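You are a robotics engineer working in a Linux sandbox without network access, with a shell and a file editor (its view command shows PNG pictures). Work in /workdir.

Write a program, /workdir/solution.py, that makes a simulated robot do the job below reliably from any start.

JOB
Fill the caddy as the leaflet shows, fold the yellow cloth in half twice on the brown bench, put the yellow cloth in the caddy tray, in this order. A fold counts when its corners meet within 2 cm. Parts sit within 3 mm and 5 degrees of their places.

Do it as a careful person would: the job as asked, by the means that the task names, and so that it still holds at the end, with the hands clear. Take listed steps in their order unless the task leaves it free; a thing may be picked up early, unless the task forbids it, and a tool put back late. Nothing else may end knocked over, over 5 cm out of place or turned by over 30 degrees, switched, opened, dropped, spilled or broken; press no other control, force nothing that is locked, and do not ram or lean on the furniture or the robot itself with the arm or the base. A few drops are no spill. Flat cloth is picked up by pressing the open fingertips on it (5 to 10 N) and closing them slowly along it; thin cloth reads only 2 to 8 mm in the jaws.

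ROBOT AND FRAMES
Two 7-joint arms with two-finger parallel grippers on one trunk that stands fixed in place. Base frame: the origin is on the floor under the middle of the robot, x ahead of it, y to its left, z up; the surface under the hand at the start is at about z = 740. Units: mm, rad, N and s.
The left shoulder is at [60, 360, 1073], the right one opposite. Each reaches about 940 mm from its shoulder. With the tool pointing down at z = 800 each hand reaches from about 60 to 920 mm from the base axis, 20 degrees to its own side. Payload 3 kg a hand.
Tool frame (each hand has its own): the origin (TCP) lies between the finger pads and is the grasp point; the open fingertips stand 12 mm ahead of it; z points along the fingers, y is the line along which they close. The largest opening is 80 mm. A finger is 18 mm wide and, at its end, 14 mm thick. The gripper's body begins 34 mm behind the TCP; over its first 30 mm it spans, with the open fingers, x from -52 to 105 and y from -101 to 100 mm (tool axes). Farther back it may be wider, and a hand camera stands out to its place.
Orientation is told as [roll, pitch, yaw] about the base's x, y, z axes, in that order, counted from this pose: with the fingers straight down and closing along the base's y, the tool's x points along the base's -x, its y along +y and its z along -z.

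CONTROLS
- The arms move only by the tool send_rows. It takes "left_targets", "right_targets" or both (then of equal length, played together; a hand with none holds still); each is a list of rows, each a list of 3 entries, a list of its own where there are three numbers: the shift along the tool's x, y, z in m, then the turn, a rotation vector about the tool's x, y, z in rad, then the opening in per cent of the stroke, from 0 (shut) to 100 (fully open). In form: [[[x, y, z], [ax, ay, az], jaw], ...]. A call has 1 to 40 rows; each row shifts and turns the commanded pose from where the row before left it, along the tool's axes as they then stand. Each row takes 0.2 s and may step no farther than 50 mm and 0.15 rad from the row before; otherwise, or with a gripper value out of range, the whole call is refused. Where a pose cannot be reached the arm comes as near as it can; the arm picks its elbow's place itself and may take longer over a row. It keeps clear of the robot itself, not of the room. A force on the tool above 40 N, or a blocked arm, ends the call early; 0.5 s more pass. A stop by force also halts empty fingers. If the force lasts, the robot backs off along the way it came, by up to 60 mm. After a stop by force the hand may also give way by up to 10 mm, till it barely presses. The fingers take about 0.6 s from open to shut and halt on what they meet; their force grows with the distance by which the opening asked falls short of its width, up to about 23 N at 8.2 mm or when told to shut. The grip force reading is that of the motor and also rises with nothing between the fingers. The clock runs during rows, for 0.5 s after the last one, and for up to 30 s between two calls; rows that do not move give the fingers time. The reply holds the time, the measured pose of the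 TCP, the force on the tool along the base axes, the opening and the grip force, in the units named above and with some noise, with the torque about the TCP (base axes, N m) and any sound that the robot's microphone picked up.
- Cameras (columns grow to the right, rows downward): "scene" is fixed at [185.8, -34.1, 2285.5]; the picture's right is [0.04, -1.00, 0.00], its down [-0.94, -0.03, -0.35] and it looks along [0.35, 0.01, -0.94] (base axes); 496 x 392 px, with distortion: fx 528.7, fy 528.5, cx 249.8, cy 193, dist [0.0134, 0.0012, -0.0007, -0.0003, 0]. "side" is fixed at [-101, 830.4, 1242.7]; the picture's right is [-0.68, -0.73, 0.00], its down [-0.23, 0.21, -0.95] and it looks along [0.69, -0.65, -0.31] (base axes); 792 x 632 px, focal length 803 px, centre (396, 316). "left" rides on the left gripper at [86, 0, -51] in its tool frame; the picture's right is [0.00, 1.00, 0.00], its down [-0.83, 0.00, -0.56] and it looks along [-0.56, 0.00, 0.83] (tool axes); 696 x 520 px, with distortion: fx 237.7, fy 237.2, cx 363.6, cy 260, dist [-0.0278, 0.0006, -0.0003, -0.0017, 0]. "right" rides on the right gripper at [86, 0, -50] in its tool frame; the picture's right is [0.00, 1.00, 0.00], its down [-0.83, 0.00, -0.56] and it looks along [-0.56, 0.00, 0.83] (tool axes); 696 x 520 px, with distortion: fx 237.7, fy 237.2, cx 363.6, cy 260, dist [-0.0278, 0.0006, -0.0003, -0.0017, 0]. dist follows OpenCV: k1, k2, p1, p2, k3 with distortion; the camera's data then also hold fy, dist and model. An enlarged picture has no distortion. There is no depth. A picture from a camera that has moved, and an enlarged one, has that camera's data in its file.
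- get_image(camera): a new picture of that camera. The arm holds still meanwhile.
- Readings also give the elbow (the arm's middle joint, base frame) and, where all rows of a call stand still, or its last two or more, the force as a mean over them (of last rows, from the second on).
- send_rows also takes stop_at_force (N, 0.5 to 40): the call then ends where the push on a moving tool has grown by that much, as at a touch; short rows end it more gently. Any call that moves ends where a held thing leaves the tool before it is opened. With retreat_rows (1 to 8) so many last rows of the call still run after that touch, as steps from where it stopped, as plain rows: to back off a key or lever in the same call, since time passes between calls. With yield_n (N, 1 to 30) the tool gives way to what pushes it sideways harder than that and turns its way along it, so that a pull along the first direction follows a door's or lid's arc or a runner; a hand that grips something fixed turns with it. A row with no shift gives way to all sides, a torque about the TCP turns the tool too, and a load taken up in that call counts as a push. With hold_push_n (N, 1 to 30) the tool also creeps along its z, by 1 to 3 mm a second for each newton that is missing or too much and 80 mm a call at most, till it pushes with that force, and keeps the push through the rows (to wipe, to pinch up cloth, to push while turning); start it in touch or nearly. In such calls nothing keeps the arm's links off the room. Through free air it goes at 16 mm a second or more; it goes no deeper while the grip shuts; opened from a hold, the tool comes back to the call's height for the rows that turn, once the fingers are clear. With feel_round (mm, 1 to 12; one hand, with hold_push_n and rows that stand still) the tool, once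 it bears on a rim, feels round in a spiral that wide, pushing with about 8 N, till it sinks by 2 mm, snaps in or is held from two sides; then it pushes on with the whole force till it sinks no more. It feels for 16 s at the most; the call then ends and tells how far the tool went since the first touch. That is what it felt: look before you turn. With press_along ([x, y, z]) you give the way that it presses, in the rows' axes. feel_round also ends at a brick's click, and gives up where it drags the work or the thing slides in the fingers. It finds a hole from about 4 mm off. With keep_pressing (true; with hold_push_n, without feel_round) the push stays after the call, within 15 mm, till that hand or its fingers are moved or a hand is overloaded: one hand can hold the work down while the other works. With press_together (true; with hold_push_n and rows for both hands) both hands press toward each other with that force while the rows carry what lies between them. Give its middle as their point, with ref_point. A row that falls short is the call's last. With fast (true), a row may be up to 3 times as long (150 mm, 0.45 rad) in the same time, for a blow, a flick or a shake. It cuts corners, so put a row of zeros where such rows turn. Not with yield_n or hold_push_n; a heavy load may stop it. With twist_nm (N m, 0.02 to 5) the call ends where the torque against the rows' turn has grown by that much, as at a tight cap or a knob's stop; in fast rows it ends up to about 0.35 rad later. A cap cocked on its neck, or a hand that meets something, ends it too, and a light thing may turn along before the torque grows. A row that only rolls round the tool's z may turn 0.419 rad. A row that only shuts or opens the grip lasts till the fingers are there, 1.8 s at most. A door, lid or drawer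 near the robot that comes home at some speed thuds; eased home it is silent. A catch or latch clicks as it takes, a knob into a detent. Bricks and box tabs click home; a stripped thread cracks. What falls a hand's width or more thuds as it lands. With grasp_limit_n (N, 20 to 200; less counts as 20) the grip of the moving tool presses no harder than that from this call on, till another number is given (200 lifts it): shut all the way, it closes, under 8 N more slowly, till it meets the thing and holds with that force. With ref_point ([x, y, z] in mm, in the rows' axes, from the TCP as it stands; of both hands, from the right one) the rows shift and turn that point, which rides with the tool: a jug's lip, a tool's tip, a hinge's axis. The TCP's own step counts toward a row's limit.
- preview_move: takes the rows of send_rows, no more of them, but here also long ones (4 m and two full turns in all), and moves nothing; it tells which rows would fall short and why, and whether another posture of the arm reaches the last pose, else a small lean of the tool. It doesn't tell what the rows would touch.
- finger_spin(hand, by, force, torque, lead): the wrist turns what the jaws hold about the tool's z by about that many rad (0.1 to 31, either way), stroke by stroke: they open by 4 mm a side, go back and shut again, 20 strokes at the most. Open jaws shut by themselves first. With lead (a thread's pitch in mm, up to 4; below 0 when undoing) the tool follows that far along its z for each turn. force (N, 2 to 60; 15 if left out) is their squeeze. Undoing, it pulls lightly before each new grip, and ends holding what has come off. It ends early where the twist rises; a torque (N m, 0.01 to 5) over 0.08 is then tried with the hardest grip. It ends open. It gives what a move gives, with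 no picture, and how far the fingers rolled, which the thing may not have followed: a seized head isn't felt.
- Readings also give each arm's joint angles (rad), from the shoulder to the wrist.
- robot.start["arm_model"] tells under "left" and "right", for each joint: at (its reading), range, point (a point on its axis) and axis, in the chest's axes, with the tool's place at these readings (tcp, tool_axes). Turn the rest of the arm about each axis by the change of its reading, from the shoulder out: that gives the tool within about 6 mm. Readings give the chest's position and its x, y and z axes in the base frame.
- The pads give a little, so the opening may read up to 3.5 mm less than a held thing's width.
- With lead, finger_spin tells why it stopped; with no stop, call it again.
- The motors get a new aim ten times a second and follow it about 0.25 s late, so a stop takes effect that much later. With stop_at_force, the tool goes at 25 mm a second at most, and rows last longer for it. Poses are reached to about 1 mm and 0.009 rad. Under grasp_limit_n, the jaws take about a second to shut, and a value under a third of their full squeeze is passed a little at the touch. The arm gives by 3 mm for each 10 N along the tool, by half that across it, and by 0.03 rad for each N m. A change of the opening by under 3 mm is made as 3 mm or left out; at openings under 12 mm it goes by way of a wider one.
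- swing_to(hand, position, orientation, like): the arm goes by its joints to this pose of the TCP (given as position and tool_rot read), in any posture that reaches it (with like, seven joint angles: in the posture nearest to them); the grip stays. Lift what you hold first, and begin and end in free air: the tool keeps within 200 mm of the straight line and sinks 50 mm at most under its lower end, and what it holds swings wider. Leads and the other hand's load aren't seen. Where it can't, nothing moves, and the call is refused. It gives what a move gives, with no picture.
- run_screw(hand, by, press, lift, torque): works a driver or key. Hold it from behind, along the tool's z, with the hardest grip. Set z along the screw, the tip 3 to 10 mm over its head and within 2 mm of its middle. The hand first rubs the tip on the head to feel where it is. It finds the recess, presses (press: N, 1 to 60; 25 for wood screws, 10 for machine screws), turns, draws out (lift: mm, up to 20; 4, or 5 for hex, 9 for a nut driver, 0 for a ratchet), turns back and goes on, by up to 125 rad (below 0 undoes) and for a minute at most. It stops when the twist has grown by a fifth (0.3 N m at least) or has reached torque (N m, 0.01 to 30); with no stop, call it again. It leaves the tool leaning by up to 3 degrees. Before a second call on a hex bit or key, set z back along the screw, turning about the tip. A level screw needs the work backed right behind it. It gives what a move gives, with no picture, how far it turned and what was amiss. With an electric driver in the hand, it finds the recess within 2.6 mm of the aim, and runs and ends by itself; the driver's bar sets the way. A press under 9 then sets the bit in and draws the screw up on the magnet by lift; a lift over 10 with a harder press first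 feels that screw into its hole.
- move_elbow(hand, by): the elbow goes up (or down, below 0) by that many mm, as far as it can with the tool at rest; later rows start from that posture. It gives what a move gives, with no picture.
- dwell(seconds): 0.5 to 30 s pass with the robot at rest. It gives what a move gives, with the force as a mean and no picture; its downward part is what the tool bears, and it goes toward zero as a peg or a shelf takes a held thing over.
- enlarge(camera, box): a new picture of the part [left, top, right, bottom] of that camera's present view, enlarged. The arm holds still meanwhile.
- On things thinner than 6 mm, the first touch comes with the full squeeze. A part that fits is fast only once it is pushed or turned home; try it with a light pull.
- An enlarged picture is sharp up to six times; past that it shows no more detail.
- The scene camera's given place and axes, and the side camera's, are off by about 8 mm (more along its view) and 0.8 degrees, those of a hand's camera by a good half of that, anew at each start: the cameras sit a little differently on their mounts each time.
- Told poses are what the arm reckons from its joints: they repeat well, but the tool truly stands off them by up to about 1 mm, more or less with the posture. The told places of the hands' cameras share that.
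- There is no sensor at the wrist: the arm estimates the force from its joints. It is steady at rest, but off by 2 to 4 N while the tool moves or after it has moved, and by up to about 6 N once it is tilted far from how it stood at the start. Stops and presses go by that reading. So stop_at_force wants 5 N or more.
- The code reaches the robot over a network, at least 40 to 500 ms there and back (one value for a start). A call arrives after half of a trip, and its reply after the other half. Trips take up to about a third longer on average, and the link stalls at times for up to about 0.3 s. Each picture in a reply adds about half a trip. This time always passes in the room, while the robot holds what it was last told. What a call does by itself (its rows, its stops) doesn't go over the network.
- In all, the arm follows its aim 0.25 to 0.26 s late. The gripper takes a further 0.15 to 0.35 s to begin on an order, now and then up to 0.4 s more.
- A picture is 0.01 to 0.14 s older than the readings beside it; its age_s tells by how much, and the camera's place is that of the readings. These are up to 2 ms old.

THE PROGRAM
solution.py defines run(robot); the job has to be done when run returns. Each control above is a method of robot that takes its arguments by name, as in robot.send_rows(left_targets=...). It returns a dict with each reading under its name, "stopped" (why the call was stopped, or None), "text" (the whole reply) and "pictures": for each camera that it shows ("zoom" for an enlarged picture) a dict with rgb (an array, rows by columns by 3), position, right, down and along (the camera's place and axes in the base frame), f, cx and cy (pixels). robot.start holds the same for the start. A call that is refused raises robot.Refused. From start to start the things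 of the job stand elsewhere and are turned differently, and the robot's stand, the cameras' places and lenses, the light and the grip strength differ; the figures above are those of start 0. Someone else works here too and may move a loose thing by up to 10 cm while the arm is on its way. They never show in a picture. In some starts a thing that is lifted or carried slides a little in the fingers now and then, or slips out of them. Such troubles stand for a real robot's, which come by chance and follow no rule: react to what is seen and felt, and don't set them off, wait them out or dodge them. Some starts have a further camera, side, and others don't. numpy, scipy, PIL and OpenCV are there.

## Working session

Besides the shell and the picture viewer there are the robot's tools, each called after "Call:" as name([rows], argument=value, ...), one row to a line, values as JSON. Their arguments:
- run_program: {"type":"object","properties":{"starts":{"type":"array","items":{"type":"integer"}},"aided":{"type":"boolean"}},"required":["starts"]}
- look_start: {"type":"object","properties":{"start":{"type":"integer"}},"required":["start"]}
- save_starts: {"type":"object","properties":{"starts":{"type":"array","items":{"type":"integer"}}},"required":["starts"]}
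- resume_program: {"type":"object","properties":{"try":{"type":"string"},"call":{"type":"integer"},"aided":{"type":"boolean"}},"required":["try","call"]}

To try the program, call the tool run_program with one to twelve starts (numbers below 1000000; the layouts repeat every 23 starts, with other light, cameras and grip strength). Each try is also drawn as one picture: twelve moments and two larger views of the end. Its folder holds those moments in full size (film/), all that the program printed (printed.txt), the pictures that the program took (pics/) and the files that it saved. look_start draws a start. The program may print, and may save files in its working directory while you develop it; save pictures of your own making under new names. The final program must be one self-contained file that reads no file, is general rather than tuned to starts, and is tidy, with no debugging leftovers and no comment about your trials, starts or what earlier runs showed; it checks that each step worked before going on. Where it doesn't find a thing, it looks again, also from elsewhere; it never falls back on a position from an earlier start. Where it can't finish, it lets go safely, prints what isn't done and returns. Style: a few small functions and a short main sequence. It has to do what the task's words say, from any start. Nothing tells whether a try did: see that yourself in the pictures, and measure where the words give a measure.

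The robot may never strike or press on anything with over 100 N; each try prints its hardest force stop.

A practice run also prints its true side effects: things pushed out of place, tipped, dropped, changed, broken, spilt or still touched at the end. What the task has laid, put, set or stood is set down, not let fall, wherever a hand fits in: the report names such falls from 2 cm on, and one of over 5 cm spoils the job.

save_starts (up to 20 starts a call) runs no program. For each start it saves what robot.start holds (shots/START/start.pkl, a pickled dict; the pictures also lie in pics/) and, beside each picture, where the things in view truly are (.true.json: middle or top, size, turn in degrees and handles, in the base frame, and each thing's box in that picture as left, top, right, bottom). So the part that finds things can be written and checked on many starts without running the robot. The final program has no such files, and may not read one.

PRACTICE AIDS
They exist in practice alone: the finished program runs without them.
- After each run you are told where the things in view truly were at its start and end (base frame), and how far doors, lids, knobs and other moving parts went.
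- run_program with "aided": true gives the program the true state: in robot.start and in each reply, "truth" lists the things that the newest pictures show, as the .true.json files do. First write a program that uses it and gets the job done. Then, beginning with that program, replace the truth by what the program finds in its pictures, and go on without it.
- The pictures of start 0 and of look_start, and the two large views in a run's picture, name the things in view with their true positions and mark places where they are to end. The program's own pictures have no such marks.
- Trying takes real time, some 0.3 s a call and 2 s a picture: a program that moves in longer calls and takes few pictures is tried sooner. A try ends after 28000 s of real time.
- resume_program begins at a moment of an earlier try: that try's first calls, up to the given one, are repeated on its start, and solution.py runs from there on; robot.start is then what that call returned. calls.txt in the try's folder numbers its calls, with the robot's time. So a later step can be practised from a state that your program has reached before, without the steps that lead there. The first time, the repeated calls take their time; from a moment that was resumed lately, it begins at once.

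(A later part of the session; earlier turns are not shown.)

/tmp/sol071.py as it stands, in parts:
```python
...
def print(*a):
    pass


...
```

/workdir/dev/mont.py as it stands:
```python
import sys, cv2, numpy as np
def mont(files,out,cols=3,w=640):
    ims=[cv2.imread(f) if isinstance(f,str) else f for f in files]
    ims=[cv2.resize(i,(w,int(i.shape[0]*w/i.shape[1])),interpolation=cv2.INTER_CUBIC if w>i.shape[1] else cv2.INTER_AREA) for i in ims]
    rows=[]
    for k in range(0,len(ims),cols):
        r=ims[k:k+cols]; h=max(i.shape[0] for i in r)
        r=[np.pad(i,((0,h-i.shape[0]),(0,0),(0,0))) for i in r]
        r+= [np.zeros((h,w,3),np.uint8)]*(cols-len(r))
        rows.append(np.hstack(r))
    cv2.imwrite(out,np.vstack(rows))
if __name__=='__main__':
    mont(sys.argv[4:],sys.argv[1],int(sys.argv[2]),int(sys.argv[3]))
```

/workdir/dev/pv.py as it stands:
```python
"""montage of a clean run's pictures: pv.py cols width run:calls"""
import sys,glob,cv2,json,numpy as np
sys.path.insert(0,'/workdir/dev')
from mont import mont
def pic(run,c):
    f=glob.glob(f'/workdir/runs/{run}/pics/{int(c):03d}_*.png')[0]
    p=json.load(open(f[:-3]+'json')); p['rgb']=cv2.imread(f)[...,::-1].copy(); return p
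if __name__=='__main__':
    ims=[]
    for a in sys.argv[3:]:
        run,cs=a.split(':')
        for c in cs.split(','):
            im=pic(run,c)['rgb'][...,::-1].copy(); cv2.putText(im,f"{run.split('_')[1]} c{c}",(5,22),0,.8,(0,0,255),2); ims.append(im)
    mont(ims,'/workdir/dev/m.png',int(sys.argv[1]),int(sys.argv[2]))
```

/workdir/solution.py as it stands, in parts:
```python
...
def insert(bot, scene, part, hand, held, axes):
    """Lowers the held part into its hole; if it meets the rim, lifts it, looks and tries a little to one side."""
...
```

View /workdir/dev/m.png

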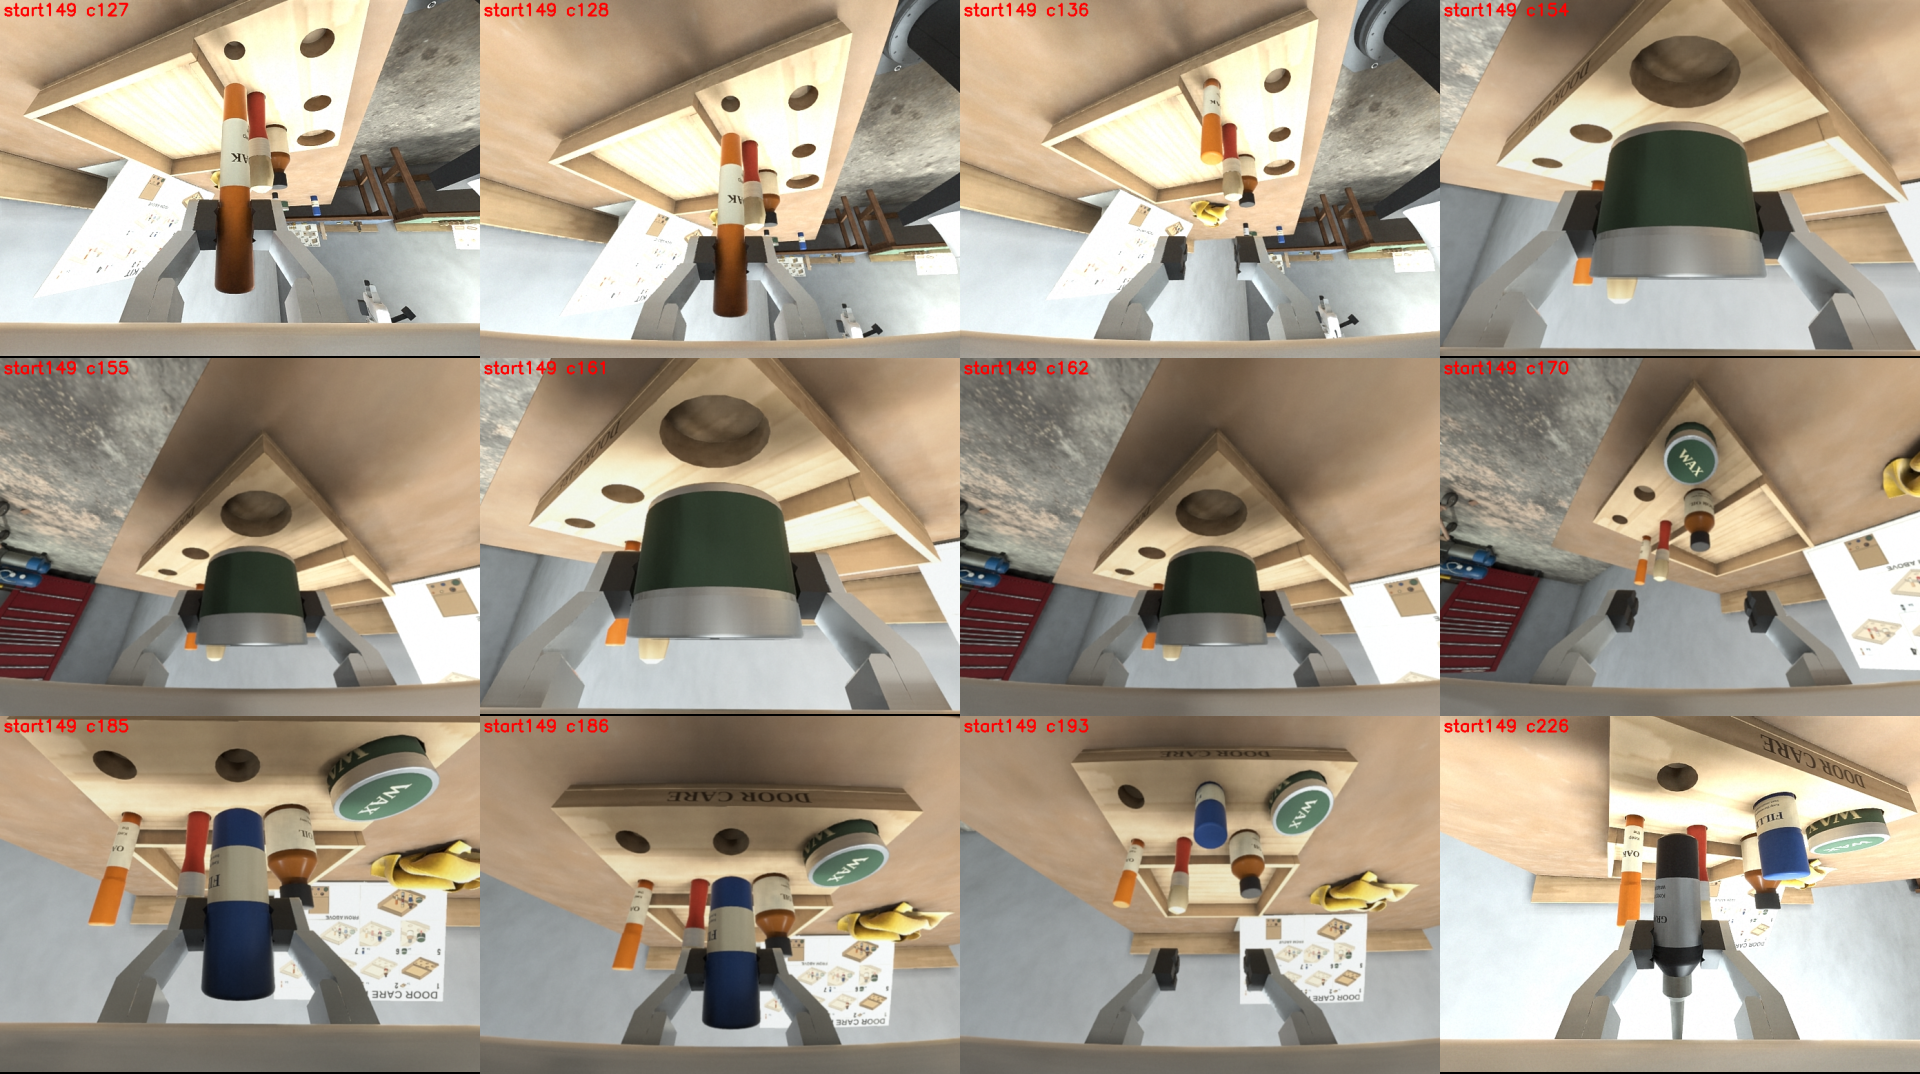

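```bash
cd /workdir && python - <<'E'
import glob,cv2,numpy as np,sys
fs=sorted(glob.glob('runs/088_start149/film/*.png'))
ims=[cv2.imread(f) for f in fs]
x0,x1,y0,y1=118,216,222,262
ref=cv2.cvtColor(ims[1],cv2.COLOR_BGR2GRAY)[y0:y1,x0:x1].astype(np.float32)
out=[]
for f,im in zip(fs,ims):
    g=cv2.cvtColor(im,cv2.COLOR_BGR2GRAY)[y0:y1,x0:x1].astype(np.float32)
    w=np.eye(2,3,dtype=np.float32)
    try:
        cc,w=cv2.findTransformECC(ref,g,w,cv2.MOTION_TRANSLATION)
        print(f.split('/')[-1],round(cc,3),w[:,2].round(2))
    except Exception as e: print(f,'x')
E
sed -n 1,140p runs/088_start149/calls.txt | awk 'NR>=138' ; awk 'NR>=130 && NR<=160' runs/088_start149/calls.txt | tr '\n' ';'; echo; awk 'NR>=200 && NR<=300' runs/088_start142/calls.txt | tr '\n' ';'
```

```text
00_0s.png 0.926 [ 0.26 -0.33]
01_32s.png 1.0 [ 0. -0.]
02_61s.png 0.999 [ 0.02 -0.01]
03_103s.png 0.999 [ 0.06 -0.01]
04_136s.png 0.999 [0.05 0.02]
05_196s.png 0.997 [ 0.11 -0.  ]
06_246s.png 0.999 [ 0.03 -0.  ]
07_344s.png 0.994 [-0.07  0.01]
08_432s.png 0.998 [0.08 0.03]
09_600s.png 0.988 [ 0.73 -0.73]
10_709s.png 0.988 [ 0.84 -0.71]
11_816s.png 0.959 [ 0.95 -1.07]
138 191.8 s send_rows
139 192.5 s send_rows
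140 193.3 s send_rows
130 185.2 s get_image;131 186.3 s send_rows;132 187.0 s send_rows;133 187.8 s send_rows;134 189.3 s send_rows;135 190.4 s send_rows;136 190.5 s enlarge;137 190.7 s get_image;138 191.8 s send_rows;139 192.5 s send_rows;140 193.3 s send_rows;141 195.9 s send_rows;142 196.9 s send_rows;143 198.3 s send_rows;144 198.3 s get_image;145 198.6 s preview_move;146 202.6 s send_rows;147 202.6 s get_image;148 204.1 s send_rows;149 204.2 s enlarge;150 206.8 s send_rows;151 206.9 s enlarge;152 207.7 s send_rows;153 209.4 s send_rows;154 209.5 s preview_move;155 218.1 s send_rows;156 219.5 s send_rows;157 219.5 s enlarge;158 219.7 s get_image;159 220.8 s send_rows;160 221.6 s send_rows;
200 332.7 s get_image;201 333.1 s enlarge;202 333.5 s preview_move;203 337.3 s send_rows;204 337.6 s get_image;205 339.4 s send_rows;206 343.8 s send_rows;207 350.3 s send_rows;208 352.1 s send_rows;209 356.4 s send_rows;210 358.0 s send_rows;211 360.7 s send_rows;212 365.9 s send_rows;213 367.1 s send_rows;214 368.4 s send_rows;215 370.7 s send_rows;216 370.9 s get_image;217 371.2 s get_image;218 375.9 s send_rows;219 379.8 s send_rows;220 380.0 s get_image;221 380.4 s enlarge;222 380.8 s preview_move;223 387.7 s send_rows;224 387.9 s get_image;225 389.7 s send_rows;226 399.6 s send_rows;227 401.4 s send_rows;228 407.1 s send_rows;229 411.2 s send_rows;230 416.4 s send_rows;231 423.4 s send_rows;232 425.3 s send_rows;233 427.4 s send_rows;234 427.6 s get_image;235 432.5 s send_rows;236 437.0 s send_rows;237 437.2 s get_image;238 437.5 s enlarge;239 437.9 s preview_move;240 444.2 s send_rows;241 444.4 s get_image;242 446.2 s send_rows;243 455.2 s send_rows;244 457.0 s send_rows;245 461.3 s send_rows;246 465.1 s send_rows;247 470.0 s send_rows;248 478.3 s send_rows;249 480.5 s send_rows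;250 482.6 s send_rows;251 482.8 s get_image;252 485.4 s send_rows;253 485.6 s get_image;254 485.9 s enlarge;255 486.4 s preview_move;256 491.7 s send_rows;257 491.9 s get_image;258 493.9 s send_rows;259 499.1 s send_rows;260 501.6 s send_rows;261 502.9 s send_rows;262 507.2 s send_rows;263 514.1 s send_rows;264 516.9 s send_rows;265 522.5 s send_rows;266 523.8 s send_rows;267 525.3 s send_rows;268 527.4 s send_rows;269 527.6 s get_image;270 528.0 s get_image;271 532.6 s send_rows;272 536.5 s send_rows;273 536.7 s get_image;274 537.1 s enlarge;275 537.5 s preview_move;276 539.8 s send_rows;277 540.0 s get_image;278 542.0 s send_rows;279 546.4 s send_rows;280 547.8 s send_rows;281 556.4 s send_rows;282 558.1 s send_rows;283 560.3 s send_rows;284 560.5 s get_image;285 563.1 s send_rows;286 563.3 s get_image;287 563.7 s enlarge;288 564.1 s preview_move;289 569.0 s send_rows;290 569.3 s get_image;291 571.1 s send_rows;292 575.6 s send_rows;293 577.2 s send_rows;294 578.5 s send_rows;295 582.0 s send_rows;296 584.7 s send_rows;297 587.4 s send_rows;298 592.6 s send_rows;299 593.9 s send_rows;300 595.2 s send_rows;
```

```bash
cd /workdir && python dev/pv.py 4 480 088_start142:257,260,272,275,276,279,291,294,316,319,327,330; grep -n "def pinch" -A48 solution.py; grep -n "def come_off" -A32 solution.py
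```

```text
1516:def pinch(bot, scene, cloth, grips):
1517-    """Pinches up the cloth where it was seen; if a hand comes up empty, its grip is noted and the pleats are spread out again."""
1518-    hands = list(grips)
1519-    check_unmoved(bot, hands[0], cloth)
1520-    follow(bot, [standing(grips, 12, PINCH)] * 2, step=30)
1521-    press(bot, hands, [PINCH] * 4 + list(np.linspace(PINCH, 0, 8)) + [0])
1522-    bot.both(paths([standing(grips, z, 0) for z in (8, 20, 20)]))
1523-    empty = [grips[h] for h in hands if not holds_cloth(bot, h)]
1524-    scene.empty_pinches = scene.empty_pinches + empty if empty else []
1525-    if empty:
1526-        bot.both(paths([standing(grips, 6, 0)]))
1527-        press(bot, hands, [0] * 3 + list(np.linspace(6, PINCH, 7)) + [PINCH] * 2)
1528-        come_off(bot, scene, hands)
1529-        raise Trouble("the pinch did not take")
1530-
1531-
1532-class Hold:
1533-    """Both hands on the cloth, side by side: the ways to their grips and from there to a place over the bench's front."""
1534-
1535-    TILT = 0.25
1536-
1537-    def __init__(self, grips, front):
1538-        self.grips, self.front = grips, front
1539-        left, right = (grips[h][0] for h in HANDS)
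1540-        self.span, middle, heading = norm(left - right) - 2, (left + right) / 2, heading_of(left, right)
1541-        near = HANDS[int(heading < 0)]
1542-        self.approach = [standing(grips, z, PINCH) for z in (150, 130, 130)]
1543-        self.approach[0][near] = self.approach[0][near][0] + 110 * SIDE[near] * ahead(heading + np.pi / 2), *self.approach[0][near][1:]
1544-        self.lift = [standing({h: (self.side(h, at(middle + t * (front - middle), BENCH), (1 - t) * heading), (1 - t) * closing, tilt + t * (self.TILT - tilt))
1545-                               for h, (_, closing, tilt) in grips.items()}, max(t * (front[2] - BENCH), 220), 0)
1546-                     for t in np.linspace(0, 1, 7)]
1547-        self.way = paths(self.approach + [standing(grips, 0, PINCH)] + self.lift)
1548-
1549-    def side(self, hand, middle, heading=0.0):
1550-        return middle + SIDE[hand] * self.span / 2 * ahead(heading + np.pi / 2)
1551-
1552-    def pose(self, middle, lean=0.0, opening=0.0):
1553-        return {h: tool_at(self.side(h, middle), cloth_axes(h, 0, self.TILT, lean), opening) for h in HANDS}
1554-
1555-    def stretch(self, bot):
1556-        """Draws the hands apart till the cloth between them is taut."""
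1557-        self.span = 410.0
1558-        follow(bot, [self.pose(self.front)], within=np.inf, step=2.5, stop_at_force=6)
1559-        self.span = norm(np.subtract(*[bot.pos(h) + 12 * bot.rot(h)[:, 2] for h in HANDS])) - 7
1560-
1561-
1562-# ---------------------------------------------------------------- opening the cloth out
1563-
1564-def tip_pairs(cloth, held, doubt):
1492:def come_off(bot, scene, hands):
1493-    """Lifts the hands off the cloth and opens them wide; if one has snagged it, they twist about over the bench till it is free."""
1494-    bot.both({h: [(bot.pos(h) + z * UP, None, opening) for z, opening in ((22, None), (60, 80), (60, 80), (125, 80))] for h in hands}, step=22)
1495-    for height in (190, 230, 270, 310):
1496-        if not any(snagged(bot, h) for h in hands):
1497-            break
1498-        bot.both({h: [(scene.lane(180, 340) + [0, 170 * SIDE[h], height], cloth_axes(h, SIDE[h] * closing, 0, lean), None)
1499-                      for closing, lean in ((0, -0.4), (0.8, 0), (1.7, 0.3), (1.5, 0), (1.5, 0))] for h in hands}, step=30)
1500-
1501-
1502-def press(bot, hands, openings):
1503-    """Runs the fingers through the openings while their tips press on the cloth; goes on from where a stop left them."""
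1504-    for _ in range(3):
1505-        if not bot.play({h: [[[0, 0, 0], [0, 0, 0], opening / 0.8] for opening in openings] for h in hands}, hold_push_n=11):
1506-            break
1507-        openings = [opening for opening in openings if opening < max(map(bot.gap, hands))] or [0]
1508-
1509-
1510-def check_unmoved(bot, hand, cloth):
1511-    """Stops the step if the cloth no longer lies as it was seen, unless two looks from above have just agreed on that."""
1512-    if not cloth.steady and not cloth.still_in(bot.look(hand)):
1513-        raise Trouble("the cloth has been moved")
1514-
1515-
1516-def pinch(bot, scene, cloth, grips):
1517-    """Pinches up the cloth where it was seen; if a hand comes up empty, its grip is noted and the pleats are spread out again."""
1518-    hands = list(grips)
1519-    check_unmoved(bot, hands[0], cloth)
1520-    follow(bot, [standing(grips, 12, PINCH)] * 2, step=30)
1521-    press(bot, hands, [PINCH] * 4 + list(np.linspace(PINCH, 0, 8)) + [0])
1522-    bot.both(paths([standing(grips, z, 0) for z in (8, 20, 20)]))
1523-    empty = [grips[h] for h in hands if not holds_cloth(bot, h)]
1524-    scene.empty_pinches = scene.empty_pinches + empty if empty else []
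```

View /workdir/dev/m.png

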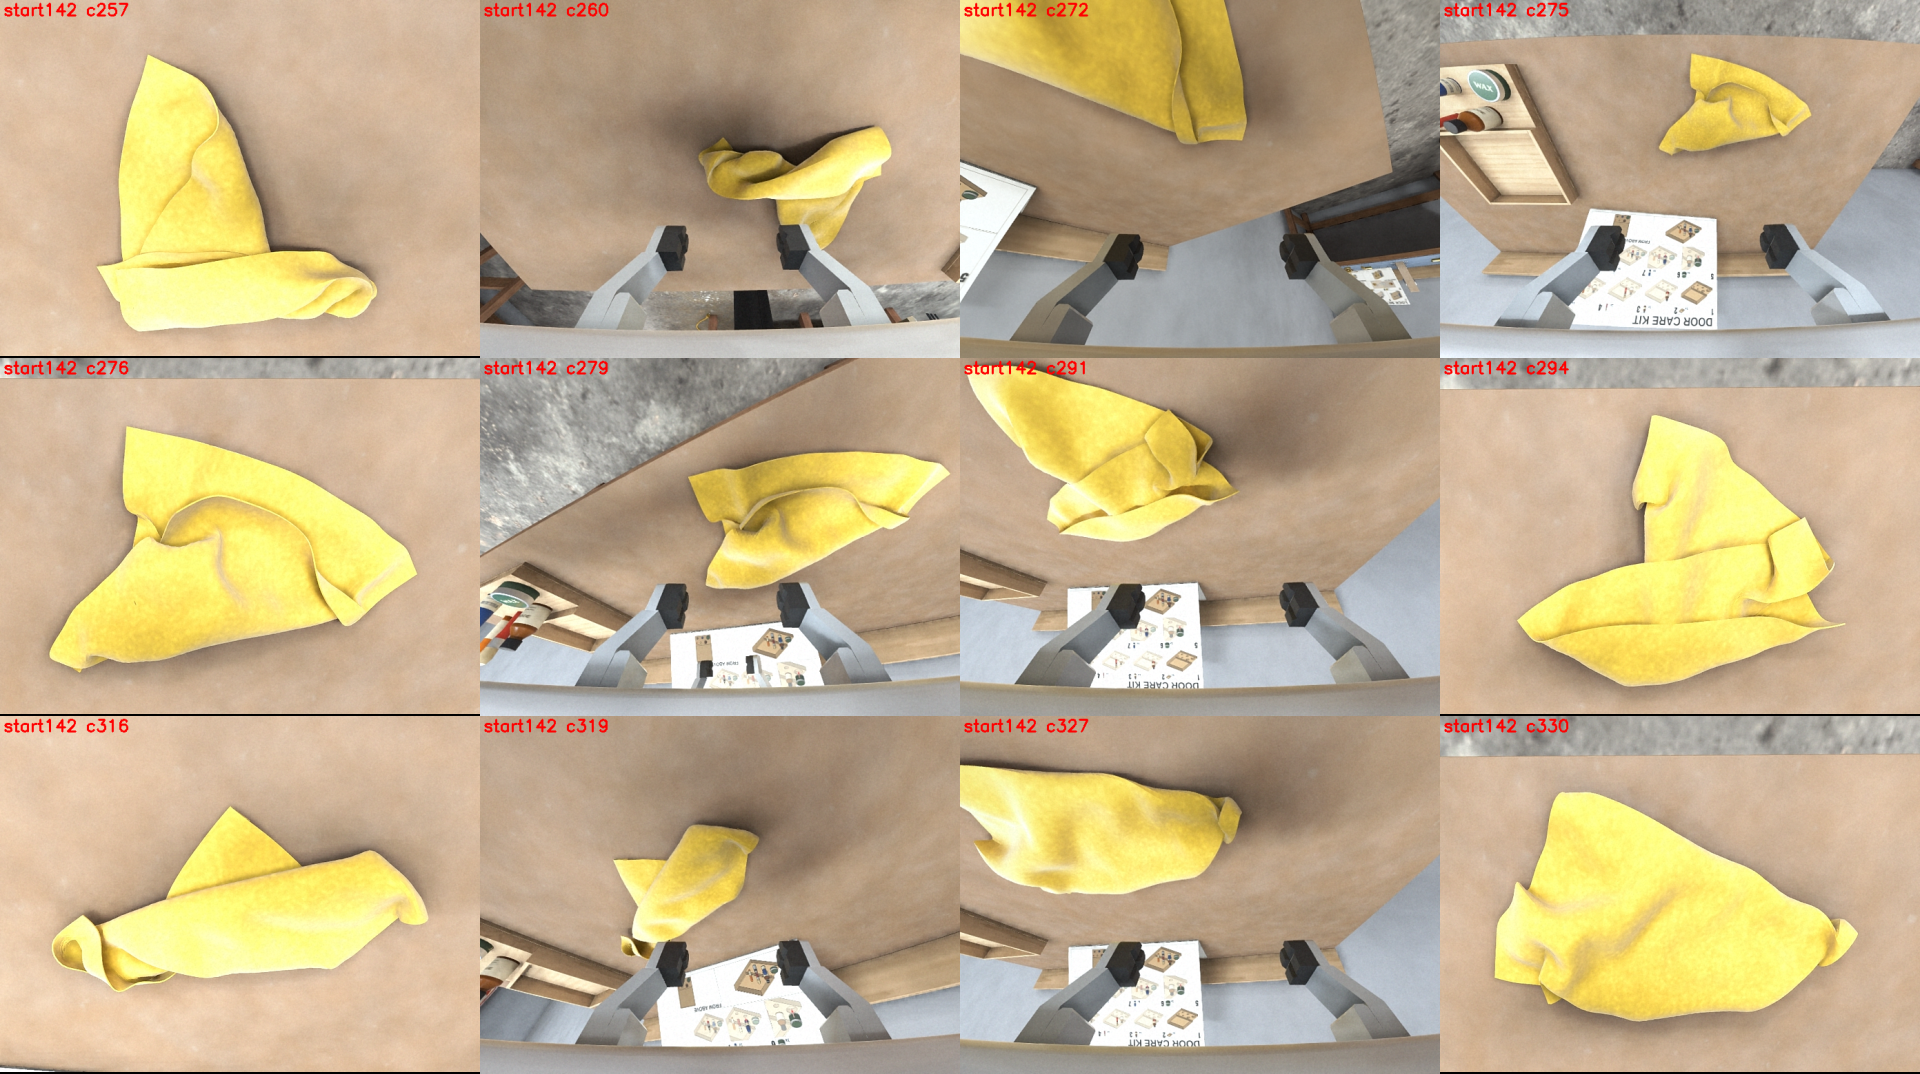

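```bash
cd /workdir && python dev/pv.py 4 480 088_start149:266,267,274,295,296,299,316,317,320,332,333,336,355,356,360,378; awk 'NR>=255 && NR<=345' runs/088_start149/calls.txt | tr '\n' ';'; grep -n "def stances" -A42 solution.py
```

```text
255 406.9 s send_rows;256 406.9 s get_image;257 407.1 s enlarge;258 407.4 s preview_move;259 414.3 s send_rows;260 414.3 s get_image;261 416.0 s send_rows;262 424.4 s send_rows;263 426.0 s send_rows;264 431.6 s send_rows;265 436.4 s send_rows;266 439.0 s send_rows;267 443.9 s send_rows;268 445.1 s send_rows;269 446.4 s send_rows;270 448.4 s send_rows;271 448.5 s get_image;272 448.6 s get_image;273 453.1 s send_rows;274 456.9 s send_rows;275 456.9 s get_image;276 457.1 s enlarge;277 457.3 s preview_move;278 459.4 s send_rows;279 459.5 s get_image;280 461.4 s send_rows;281 471.3 s send_rows;282 473.0 s send_rows;283 480.9 s send_rows;284 482.7 s send_rows;285 484.8 s send_rows;286 484.9 s get_image;287 487.4 s send_rows;288 487.4 s get_image;289 489.4 s send_rows;290 489.5 s get_image;291 489.7 s enlarge;292 489.9 s preview_move;293 495.3 s send_rows;294 495.4 s get_image;295 497.0 s send_rows;296 502.8 s send_rows;297 504.0 s send_rows;298 508.2 s send_rows;299 511.3 s send_rows;300 513.9 s send_rows;301 519.2 s send_rows;302 520.6 s send_rows;303 521.8 s send_rows;304 523.8 s send_rows;305 523.9 s get_image;306 531.0 s send_rows;307 531.1 s get_image;308 531.3 s get_image;309 535.1 s send_rows;310 537.4 s send_rows;311 537.5 s get_image;312 537.7 s enlarge;313 537.9 s preview_move;314 538.0 s preview_move;315 543.5 s send_rows;316 543.6 s get_image;317 545.4 s send_rows;318 551.4 s send_rows;319 552.6 s send_rows;320 556.8 s send_rows;321 558.6 s send_rows;322 561.3 s send_rows;323 566.6 s send_rows;324 567.8 s send_rows;325 569.0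 s send_rows;326 571.1 s send_rows;327 571.1 s get_image;328 577.8 s send_rows;329 577.9 s get_image;330 578.0 s get_image;331 581.7 s send_rows;332 583.9 s send_rows;333 584.0 s get_image;334 584.1 s enlarge;335 587.6 s send_rows;336 587.7 s get_image;337 589.5 s send_rows;338 594.9 s send_rows;339 596.2 s send_rows;340 600.2 s send_rows;341 603.6 s send_rows;342 603.7 s get_image;343 603.9 s enlarge;344 607.6 s swing_to;345 611.6 s swing_to;1417:def stances(hand, scene, spots):
1418-    """(cost, (place, closing direction, tilt), pose) for the ways in which the hand can stand on these spots, the best first."""
1419-    balls, found = scene.fixtures(), []
1420-    for cost, place, closing in spots:
1421-        cost += 45 * sum(norm(place - spot) < 35 and abs(np.sin(closing - way)) < 0.5 for spot, way, _ in scene.empty_pinches)
1422-        for tilt in np.arange(-0.5, 0.4, 0.07):
1423-            pose = tool_at(place, cloth_axes(hand, closing, tilt))[:2]
1424-            spare = min(spare_reach(hand, *pose), clearance(*pose, HULL, balls), 18)
1425-            if spare > 4:
1426-                found.append((cost + 25 * abs(tilt - 0.15) - 1.5 * spare, (place, closing, tilt), pose))
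1427-    return sorted(found, key=lambda f: f[0])
1428-
1429-
1430-def arms_apart(poses):
1431-    """Whether neither wrist comes under the other arm, and the hands have room."""
1432-    wrists = {h: (position - 207 * axes[:, 2])[:2] for h, (position, axes) in poses.items()}
1433-    arms = {h: np.linspace(wrists[h], shoulder(h)[:2], 30) for h in HANDS}
1434-    return all(norm(arms[h] - wrists[other(h)]).min() > 150 for h in HANDS) and room_between(*poses.values()) > 14
1435-
1436-
1437-def pairings(choices):
1438-    """Grips for both hands out of each one's stances, the best first."""
1439-    for pair in sorted(product(*choices), key=lambda pair: pair[0][0] + pair[1][0]):
1440-        if arms_apart({h: stance[2] for h, stance in zip(HANDS, pair)}):
1441-            yield {h: stance[1] for h, stance in zip(HANDS, pair)}
1442-
1443-
1444-def standing(grips, height, opening):
1445-    """The hands' poses this high over their grips {hand: (place, closing direction, tilt)}."""
1446-    return {h: tool_at(place + height * UP, cloth_axes(h, closing, tilt), opening) for h, (place, closing, tilt) in grips.items()}
1447-
1448-
1449-def paths(poses):
1450-    return {h: [pose[h] for pose in poses] for h in poses[0]}
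1451-
1452-
1453-def holds_cloth(bot, hand):
1454-    return bot.jaw[hand] == 0 and bot.gap(hand) > 0.8
1455-
1456-
1457-def follow(bot, poses, within=12, **options):
1458-    """Moves through poses {hand: (position, axes, opening)}, and checks that the hands arrive and keep what they held."""
1459-    holding = [h for h in poses[0] if holds_cloth(bot, h) and poses[-1][h][2] == 0]
```

View /workdir/dev/m.png

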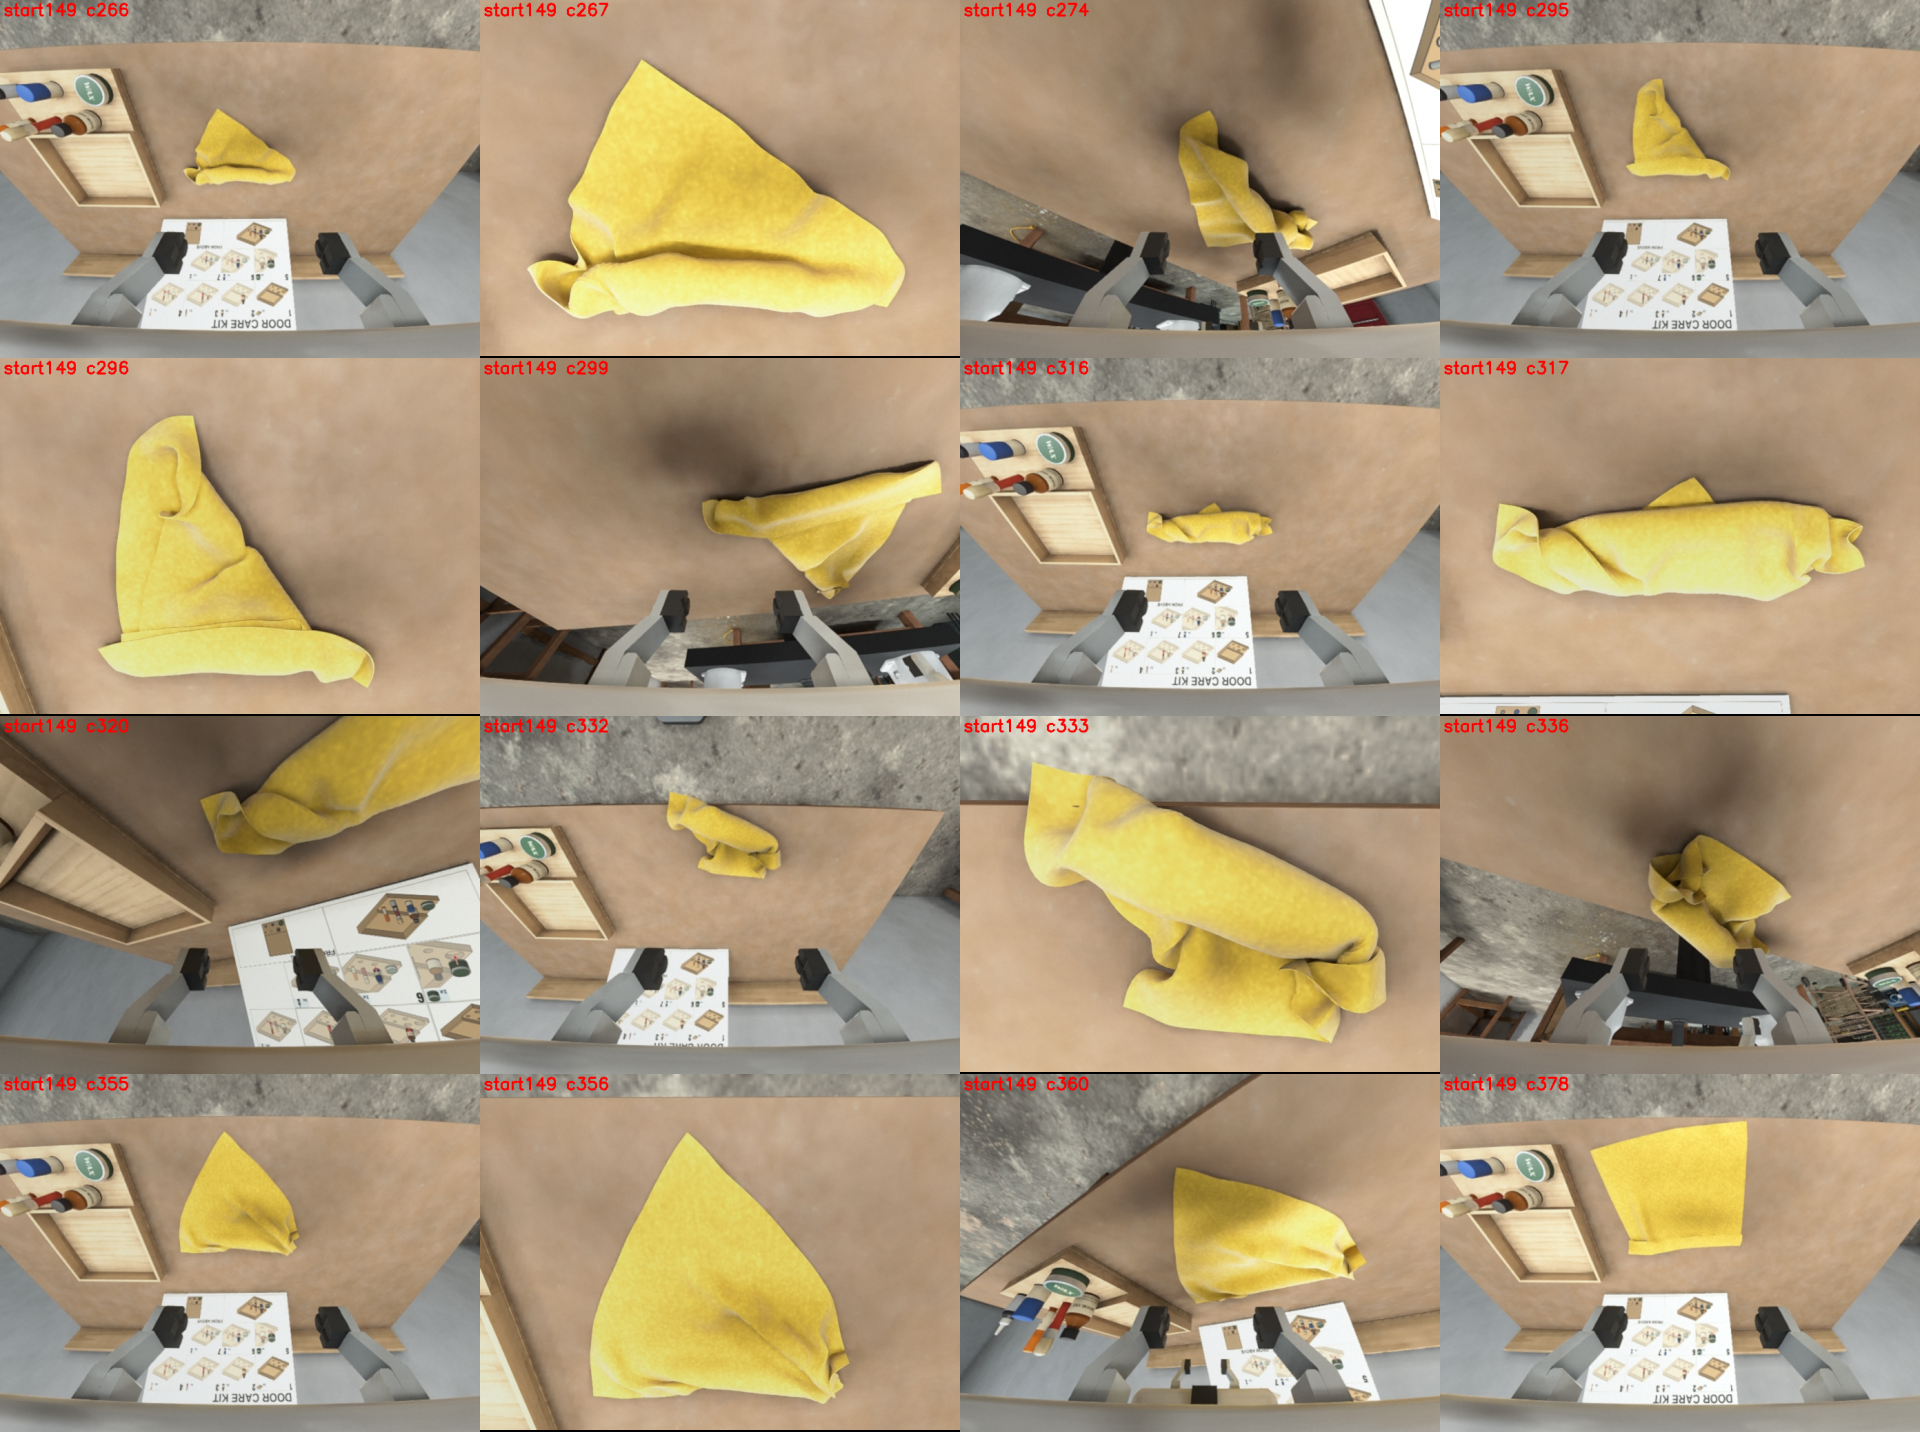

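```bash
cd /workdir && python - <<'E'
import glob,cv2,numpy as np,sys,json
sys.path.insert(0,'dev')
from pv import pic
ref=None
for c in (240,266,295,316,330,332,355,378,388):
    p=pic('088_start149',c)
    # orthographic view of the plane z=784
    xs,ys=np.meshgrid(np.arange(540,930,0.5),np.arange(-300,-120,0.5),indexing='ij')
    P=np.stack([xs,ys,np.full_like(xs,784)],-1)-np.array(p['position'])
    R=np.array([p['right'],p['down'],p['along']])
    q=(P@R.T).reshape(-1,3)
    K=np.array([[p['f'],0,p['cx']],[0,p.get('fy',p['f']),p['cy']],[0,0,1]])
    uv=cv2.projectPoints(q,np.zeros(3),np.zeros(3),K,np.array(p.get('dist',[0]*5),float))[0].reshape(*xs.shape,2).astype(np.float32)
    g=cv2.remap(cv2.cvtColor(p['rgb'],cv2.COLOR_RGB2GRAY),uv[...,0],uv[...,1],cv2.INTER_CUBIC).astype(np.float32)
    if ref is None: ref=g
    w=np.eye(2,3,dtype=np.float32)
    try:
        cc,w=cv2.findTransformECC(ref,g,w,cv2.MOTION_TRANSLATION)
    except: cc=0
    print(c,np.round(p['position']),round(cc,3),'dy,dx',(w[:,2]/2).round(1))
for c in (299,320,328,336,360):
    p=pic('088_start149',c); print(c,np.round(p['position']),np.round(p['along'],2),np.round(p['right'],2))
E
grep -n "def fixtures" -A16 solution.py; grep -n "^HULL" -B3 -A14 solution.py; grep -n "def clearance" -A10 solution.py
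```

```text
240 [ 668.  101. 1129.] 1.0 dy,dx [ 0. -0.]
266 [ 565.  119. 1130.] 0.631 dy,dx [-0.2 -0.4]
295 [ 566.  118. 1130.] 0.635 dy,dx [-0.3 -0.5]
316 [ 565.  120. 1130.] 0.635 dy,dx [-0.3 -0.1]
330 [ 567.  118. 1130.] 0.643 dy,dx [-0.5 -0.1]
332 [ 486.  246. 1130.] 0.561 dy,dx [ 0.7 -1.7]
355 [ 564.  118. 1129.] 0.633 dy,dx [-0.5 -0.5]
378 [ 565.  118. 1130.] 0.641 dy,dx [-0.7 -0.3]
388 [ 536.  118. 1130.] 0.61 dy,dx [ 0.  -3.9]
299 [888. 170. 927.] [-0.6   0.12 -0.79] [-0.19 -0.98  0.  ]
320 [710.  35. 912.] [ 0.71 -0.39 -0.59] [ 0.48  0.88 -0.  ]
328 [553. 338. 913.] [ 0.81 -0.04 -0.58] [0.05 1.   0.  ]
336 [748. 363. 920.] [-0.61 -0.28 -0.74] [ 0.42 -0.91 -0.  ]
360 [502. 130. 909.] [ 0.67 -0.36 -0.64] [ 0.47  0.88 -0.  ]
731:    def fixtures(self):
732-        """Balls that fill all but the cloth."""
733-        return np.vstack(self.part_balls() + [self.caddy_balls(), as_balls(self.leaflet, 0)])
734-
735-
736-def as_balls(points, radius):
737-    return np.column_stack([points, np.full(len(points), radius)])
738-
739-
740-def yellow(view):
741-    """One where the view shows the cloth's colour, or the pale yellow that glare makes of a part of it."""
742-    red, blue = view.tint[..., 0], view.tint[..., 1]
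743-    plain = (blue + 0.5 * red < -0.14) & (-0.22 < red) & (red < 0.03 - 0.12 * blue)
744-    glaring = (view.soft[..., :2].min(-1) > 241) & (blue < 0.05)
745-    patches = cv2.connectedComponents((plain | glaring).astype(np.uint8))[1]
746-    mostly_plain = np.bincount(patches.ravel(), plain.ravel()) > 0.25 * np.bincount(patches.ravel())
747-    return (plain | mostly_plain[patches]).astype(np.float32)
904-# ---------------------------------------------------------------- choosing grips
905-
906-# Boxes round the gripper's body, its camera and the wrist, in tool axes with y mirrored, and the corners that may meet the bench.
907:HULL = vec(((-52, 0, -110), (40, 103, -34)), ((40, 0, -110), (105, 26, -38)), ((100, 0, -115), (130, 26, -66)), ((-56, 0, -270), (56, 56, -100)))
908-KEEL = vec((-52, 0, -34), (105, 0, -38), (130, 0, -66))
909-TILTS = np.radians([0, 8, 15, 22, 28, 33, 37, 41, -12, -24, -34, -42])
910-
911-# A hand grips a part at a height along it with the tool's axes here, and brings its foot to goal with the axes there.
912-Plan = namedtuple("Plan", "merit hand height here goal there")
913-
914-
915-def clearance(position, axes, boxes, balls):
916-    q = (balls[:, :3] - position) @ axes
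917-    q[:, 1] = np.abs(q[:, 1])
918-    return (norm(np.maximum(np.maximum(boxes[:, :1] - q, q - boxes[:, 1:]), 0)) - balls[:, 3]).min(initial=100)
919-
920-
921-def surroundings(scene, part, foot):
915:def clearance(position, axes, boxes, balls):
916-    q = (balls[:, :3] - position) @ axes
917-    q[:, 1] = np.abs(q[:, 1])
918-    return (norm(np.maximum(np.maximum(boxes[:, :1] - q, q - boxes[:, 1:]), 0)) - balls[:, 3]).min(initial=100)
919-
920-
921-def surroundings(scene, part, foot):
922-    """The balls near foot that the fingers have to keep clear of, and those for the rest of the hand."""
923-    things, caddy = (b[norm(b[:, :2] - foot[:2]) < 300] for b in (scene.obstacles(part), scene.caddy_balls()))
924-    return things if foot[2] == SEAT else np.vstack([things, caddy]), np.vstack([things, caddy])
925-
```

```bash
cd /workdir && python dev/pv.py 3 620 088_start149:378,379,381,388,389,392; grep -n "def cloth_axes" -A14 solution.py;  grep -n "def tool_at" -A10 solution.py; grep -n "def lane" -A10 solution.py; grep -n "def lies_open" -A22 solution.py; grep -n "def caddy_balls" -A14 solution.py; grep -n "def part_balls" -A10 solution.py; cat runs/088_start149/pics/381_left.json | head -30; ls dev
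```

```text
1412:def cloth_axes(hand, closing, tilt, lean=0.0):
1413-    """Tool axes that close in this direction, with the wrist tilted outward and leaning back."""
1414-    return turn(-lean * ahead(closing + np.pi / 2)) @ aim(closing - SIDE[hand] * np.pi / 2, tilt)
1415-
1416-
1417-def stances(hand, scene, spots):
1418-    """(cost, (place, closing direction, tilt), pose) for the ways in which the hand can stand on these spots, the best first."""
1419-    balls, found = scene.fixtures(), []
1420-    for cost, place, closing in spots:
1421-        cost += 45 * sum(norm(place - spot) < 35 and abs(np.sin(closing - way)) < 0.5 for spot, way, _ in scene.empty_pinches)
1422-        for tilt in np.arange(-0.5, 0.4, 0.07):
1423-            pose = tool_at(place, cloth_axes(hand, closing, tilt))[:2]
1424-            spare = min(spare_reach(hand, *pose), clearance(*pose, HULL, balls), 18)
1425-            if spare > 4:
1426-                found.append((cost + 25 * abs(tilt - 0.15) - 1.5 * spare, (place, closing, tilt), pose))
1407:def tool_at(tip, axes, opening=0.0):
1408-    """The tool's pose with the lowest edge of its fingertips at the height of tip."""
1409-    return tip - 12 * axes[:, 2] + (9 * abs(axes[2, 0]) + (opening / 2 + 14) * abs(axes[2, 1])) * UP, axes, opening
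1410-
1411-
1412-def cloth_axes(hand, closing, tilt, lean=0.0):
1413-    """Tool axes that close in this direction, with the wrist tilted outward and leaning back."""
1414-    return turn(-lean * ahead(closing + np.pi / 2)) @ aim(closing - SIDE[hand] * np.pi / 2, tilt)
1415-
1416-
1417-def stances(hand, scene, spots):
706:    def lane(self, x, span=290):
707-        """Where the middle of two hands this far apart is x beyond the bench's front edge, to the left of the caddy."""
708-        return vec(self.front + x, max(0, self.caddy[1] + 245 + span / 2), BENCH)
709-
710-    def hole(self, part):
711-        return self.caddy + self.caddy_axes @ part.hole
712-
713-    def seat(self, part):
714-        return at(self.hole(part), SEAT)
715-
716-    def caddy_balls(self):
1336:    def lies_open(self, drooping):
1337-        """Whether it is spread out, with a whole straight edge and its two corners toward the robot."""
1338-        left, right = self.corners()[:2]
1339-        inward = ahead(heading_of(left, right))
1340-        if drooping:
1341-            return abs(norm(left - right) - SIZE + 5) < 15 and self.area > 0.68 * SIZE ** 2 and inward[0] > 0.9
1342-        free = [max((like for tip, like in self.tips() if norm(tip - corner) < 8), default=0) for corner in (left, right)]
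1343-        straight = self.depth(np.linspace(left, right, 12)[1:-1] + 12 * inward).min() > 1 and ((self.rim - left) @ inward).min() > -14
1344-        return straight and min(free) > 0.35 and abs(norm(left - right) - SIZE) < 9 and self.area > 0.72 * SIZE ** 2 and inward[0] > 0.9
1345-
1346-    def spots_near(self, hand, point, heading, front):
1347-        """(cost, place, closing direction) for the spots near the point at which both open fingertips stand on the cloth."""
1348-        spots = point + square(75, 1.5)
1349-        for closing in heading + np.radians([0, -22, 22, -45, 45, -68, 68, -90, 90]):
1350-            outward = SIDE[hand] * ahead(closing + np.pi / 2)
1351-            pads = spots[:, None] + (PINCH / 2 + 7) * vec(-1, 0, 1)[:, None] * ahead(closing)
1352-            fits = (self.depth(pads) > 8).all(1) & (self.depth(pads + 8 * outward) > 7).all(1) & (pads[..., 0] > front + 6).all(1)
1353-            cost = np.where(fits, norm(spots - point) + 16 * abs(closing - heading), np.inf)
1354-            if fits.any() and abs(closing) < 1.9:
1355-                yield cost.min(), at(spots[cost.argmin()], self.level), closing
1356-
1357-
1358-def stagger(view, cloth, k):
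716:    def caddy_balls(self):
717-        """Balls (x, y, z, radius) on the caddy's floor, its block and its tray's rim."""
718-        top = grid(np.linspace(-170, 170, 29), np.linspace(-125, 125, 22))
719-        block, inner = top[:, 0] < -55, (np.abs(top[:, :2] - (60, 0)) < (100, 115)).all(1)
720-        points = np.vstack([top + (SEAT - BLOCK) * UP, top[block], top[~block & ~inner] + 17 * UP])
721-        return as_balls(self.caddy + points @ self.caddy_axes.T, 0)
722-
723-    def part_balls(self, without=None):
724-        poses = {**self.poses, **{part: (self.seat(part), LEVEL) for part in self.seated}}
725-        return [part.balls(*pose) for part, pose in poses.items() if part is not without]
726-
727-    def obstacles(self, without=None):
728-        """Balls that fill the parts and the clutter."""
729-        return np.vstack(self.part_balls(without) + [as_balls(self.heap, -6), as_balls(self.leaflet, -6)])
730-
723:    def part_balls(self, without=None):
724-        poses = {**self.poses, **{part: (self.seat(part), LEVEL) for part in self.seated}}
725-        return [part.balls(*pose) for part, pose in poses.items() if part is not without]
726-
727-    def obstacles(self, without=None):
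728-        """Balls that fill the parts and the clutter."""
729-        return np.vstack(self.part_balls(without) + [as_balls(self.heap, -6), as_balls(self.leaflet, -6)])
730-
731-    def fixtures(self):
732-        """Balls that fill all but the cloth."""
733-        return np.vstack(self.part_balls() + [self.caddy_balls(), as_balls(self.leaflet, 0)])
{"position": [559.9, 308.9, 928.3], "right": [0.9883, 0.1524, 0.0038], "down": [0.1072, -0.7127, 0.6932], "along": [0.1083, -0.6847, -0.7208], "f": 237.7, "cx": 363.6, "cy": 260.0, "fy": 237.2, "dist": [-0.0278, 0.0006, -0.0003, -0.0017, 0], "model": "radial", "age_s": 0.04}b.sh
ba.py
ba2.py
bundle.pkl
bundle0.pkl
c1.py
c10.py
c11.py
c12.py
c13.py
c14.py
c15.py
c16.py
c17.py
c18.py
c19.py
c2.py
c20.py
c21.py
c22.py
c23.py
c24.py
c25.py
c3.py
c4.py
c5.py
c6.py
c7.py
c8.py
c9.py
chk.py
cloth.py
cloth_035.py
cloth_051.py
cloth_059.py
cloth_060.py
cloth_063.py
cloth_067.py
cloth_069.py
cloth_071.py
cloth_075.py
cloth_082.py
cloth_083.py
cloth_clip.py
core.py
core_064.py
core_069.py
dbg.py
e1.py
e2.py
e3.py
e4.py
f1.py
f2.py
f3.py
f4.py
f5.py
fill.py
fill_007.py
fill_064.py
fill_065.py
fill_067.py
fill_069.py
fill_071.py
full.py
g1.py
g10.py
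g11.py
g12.py
g2.py
g3.py
g4.py
g5.py
g8.py
g9.py
h1.py
h2.pkl
h2.py
h3.pkl
h3.py
h4.py
h5.py
h6.py
h7.py
items.py
items_007.py
items_064.py
items_065.py
k1.py
k2.py
k3.py
k5.py
k6.py
kin.py
last.py
lg.sh
lv.py
m.png
m0.py
m1.py
m2.py
main.py
mk.py
mleft.pkl
mont.py
n1.py
n2.py
n3.py
n4.py
n5.py
ov.py
ov0.png
ov1.png
p1.py
p2.py
p3.py
pv.py
quick.py
r1.py
sh.sh
shape.py
solution_072.py
solution_081.py
solution_088.py
sub.py
t1.py
t10.py
t11.py
t2.py
t3.py
t4.py
t5.py
t6.py
t7.py
t8.py
t9.py
tops.py
v.py
v1.py
v2.py
```

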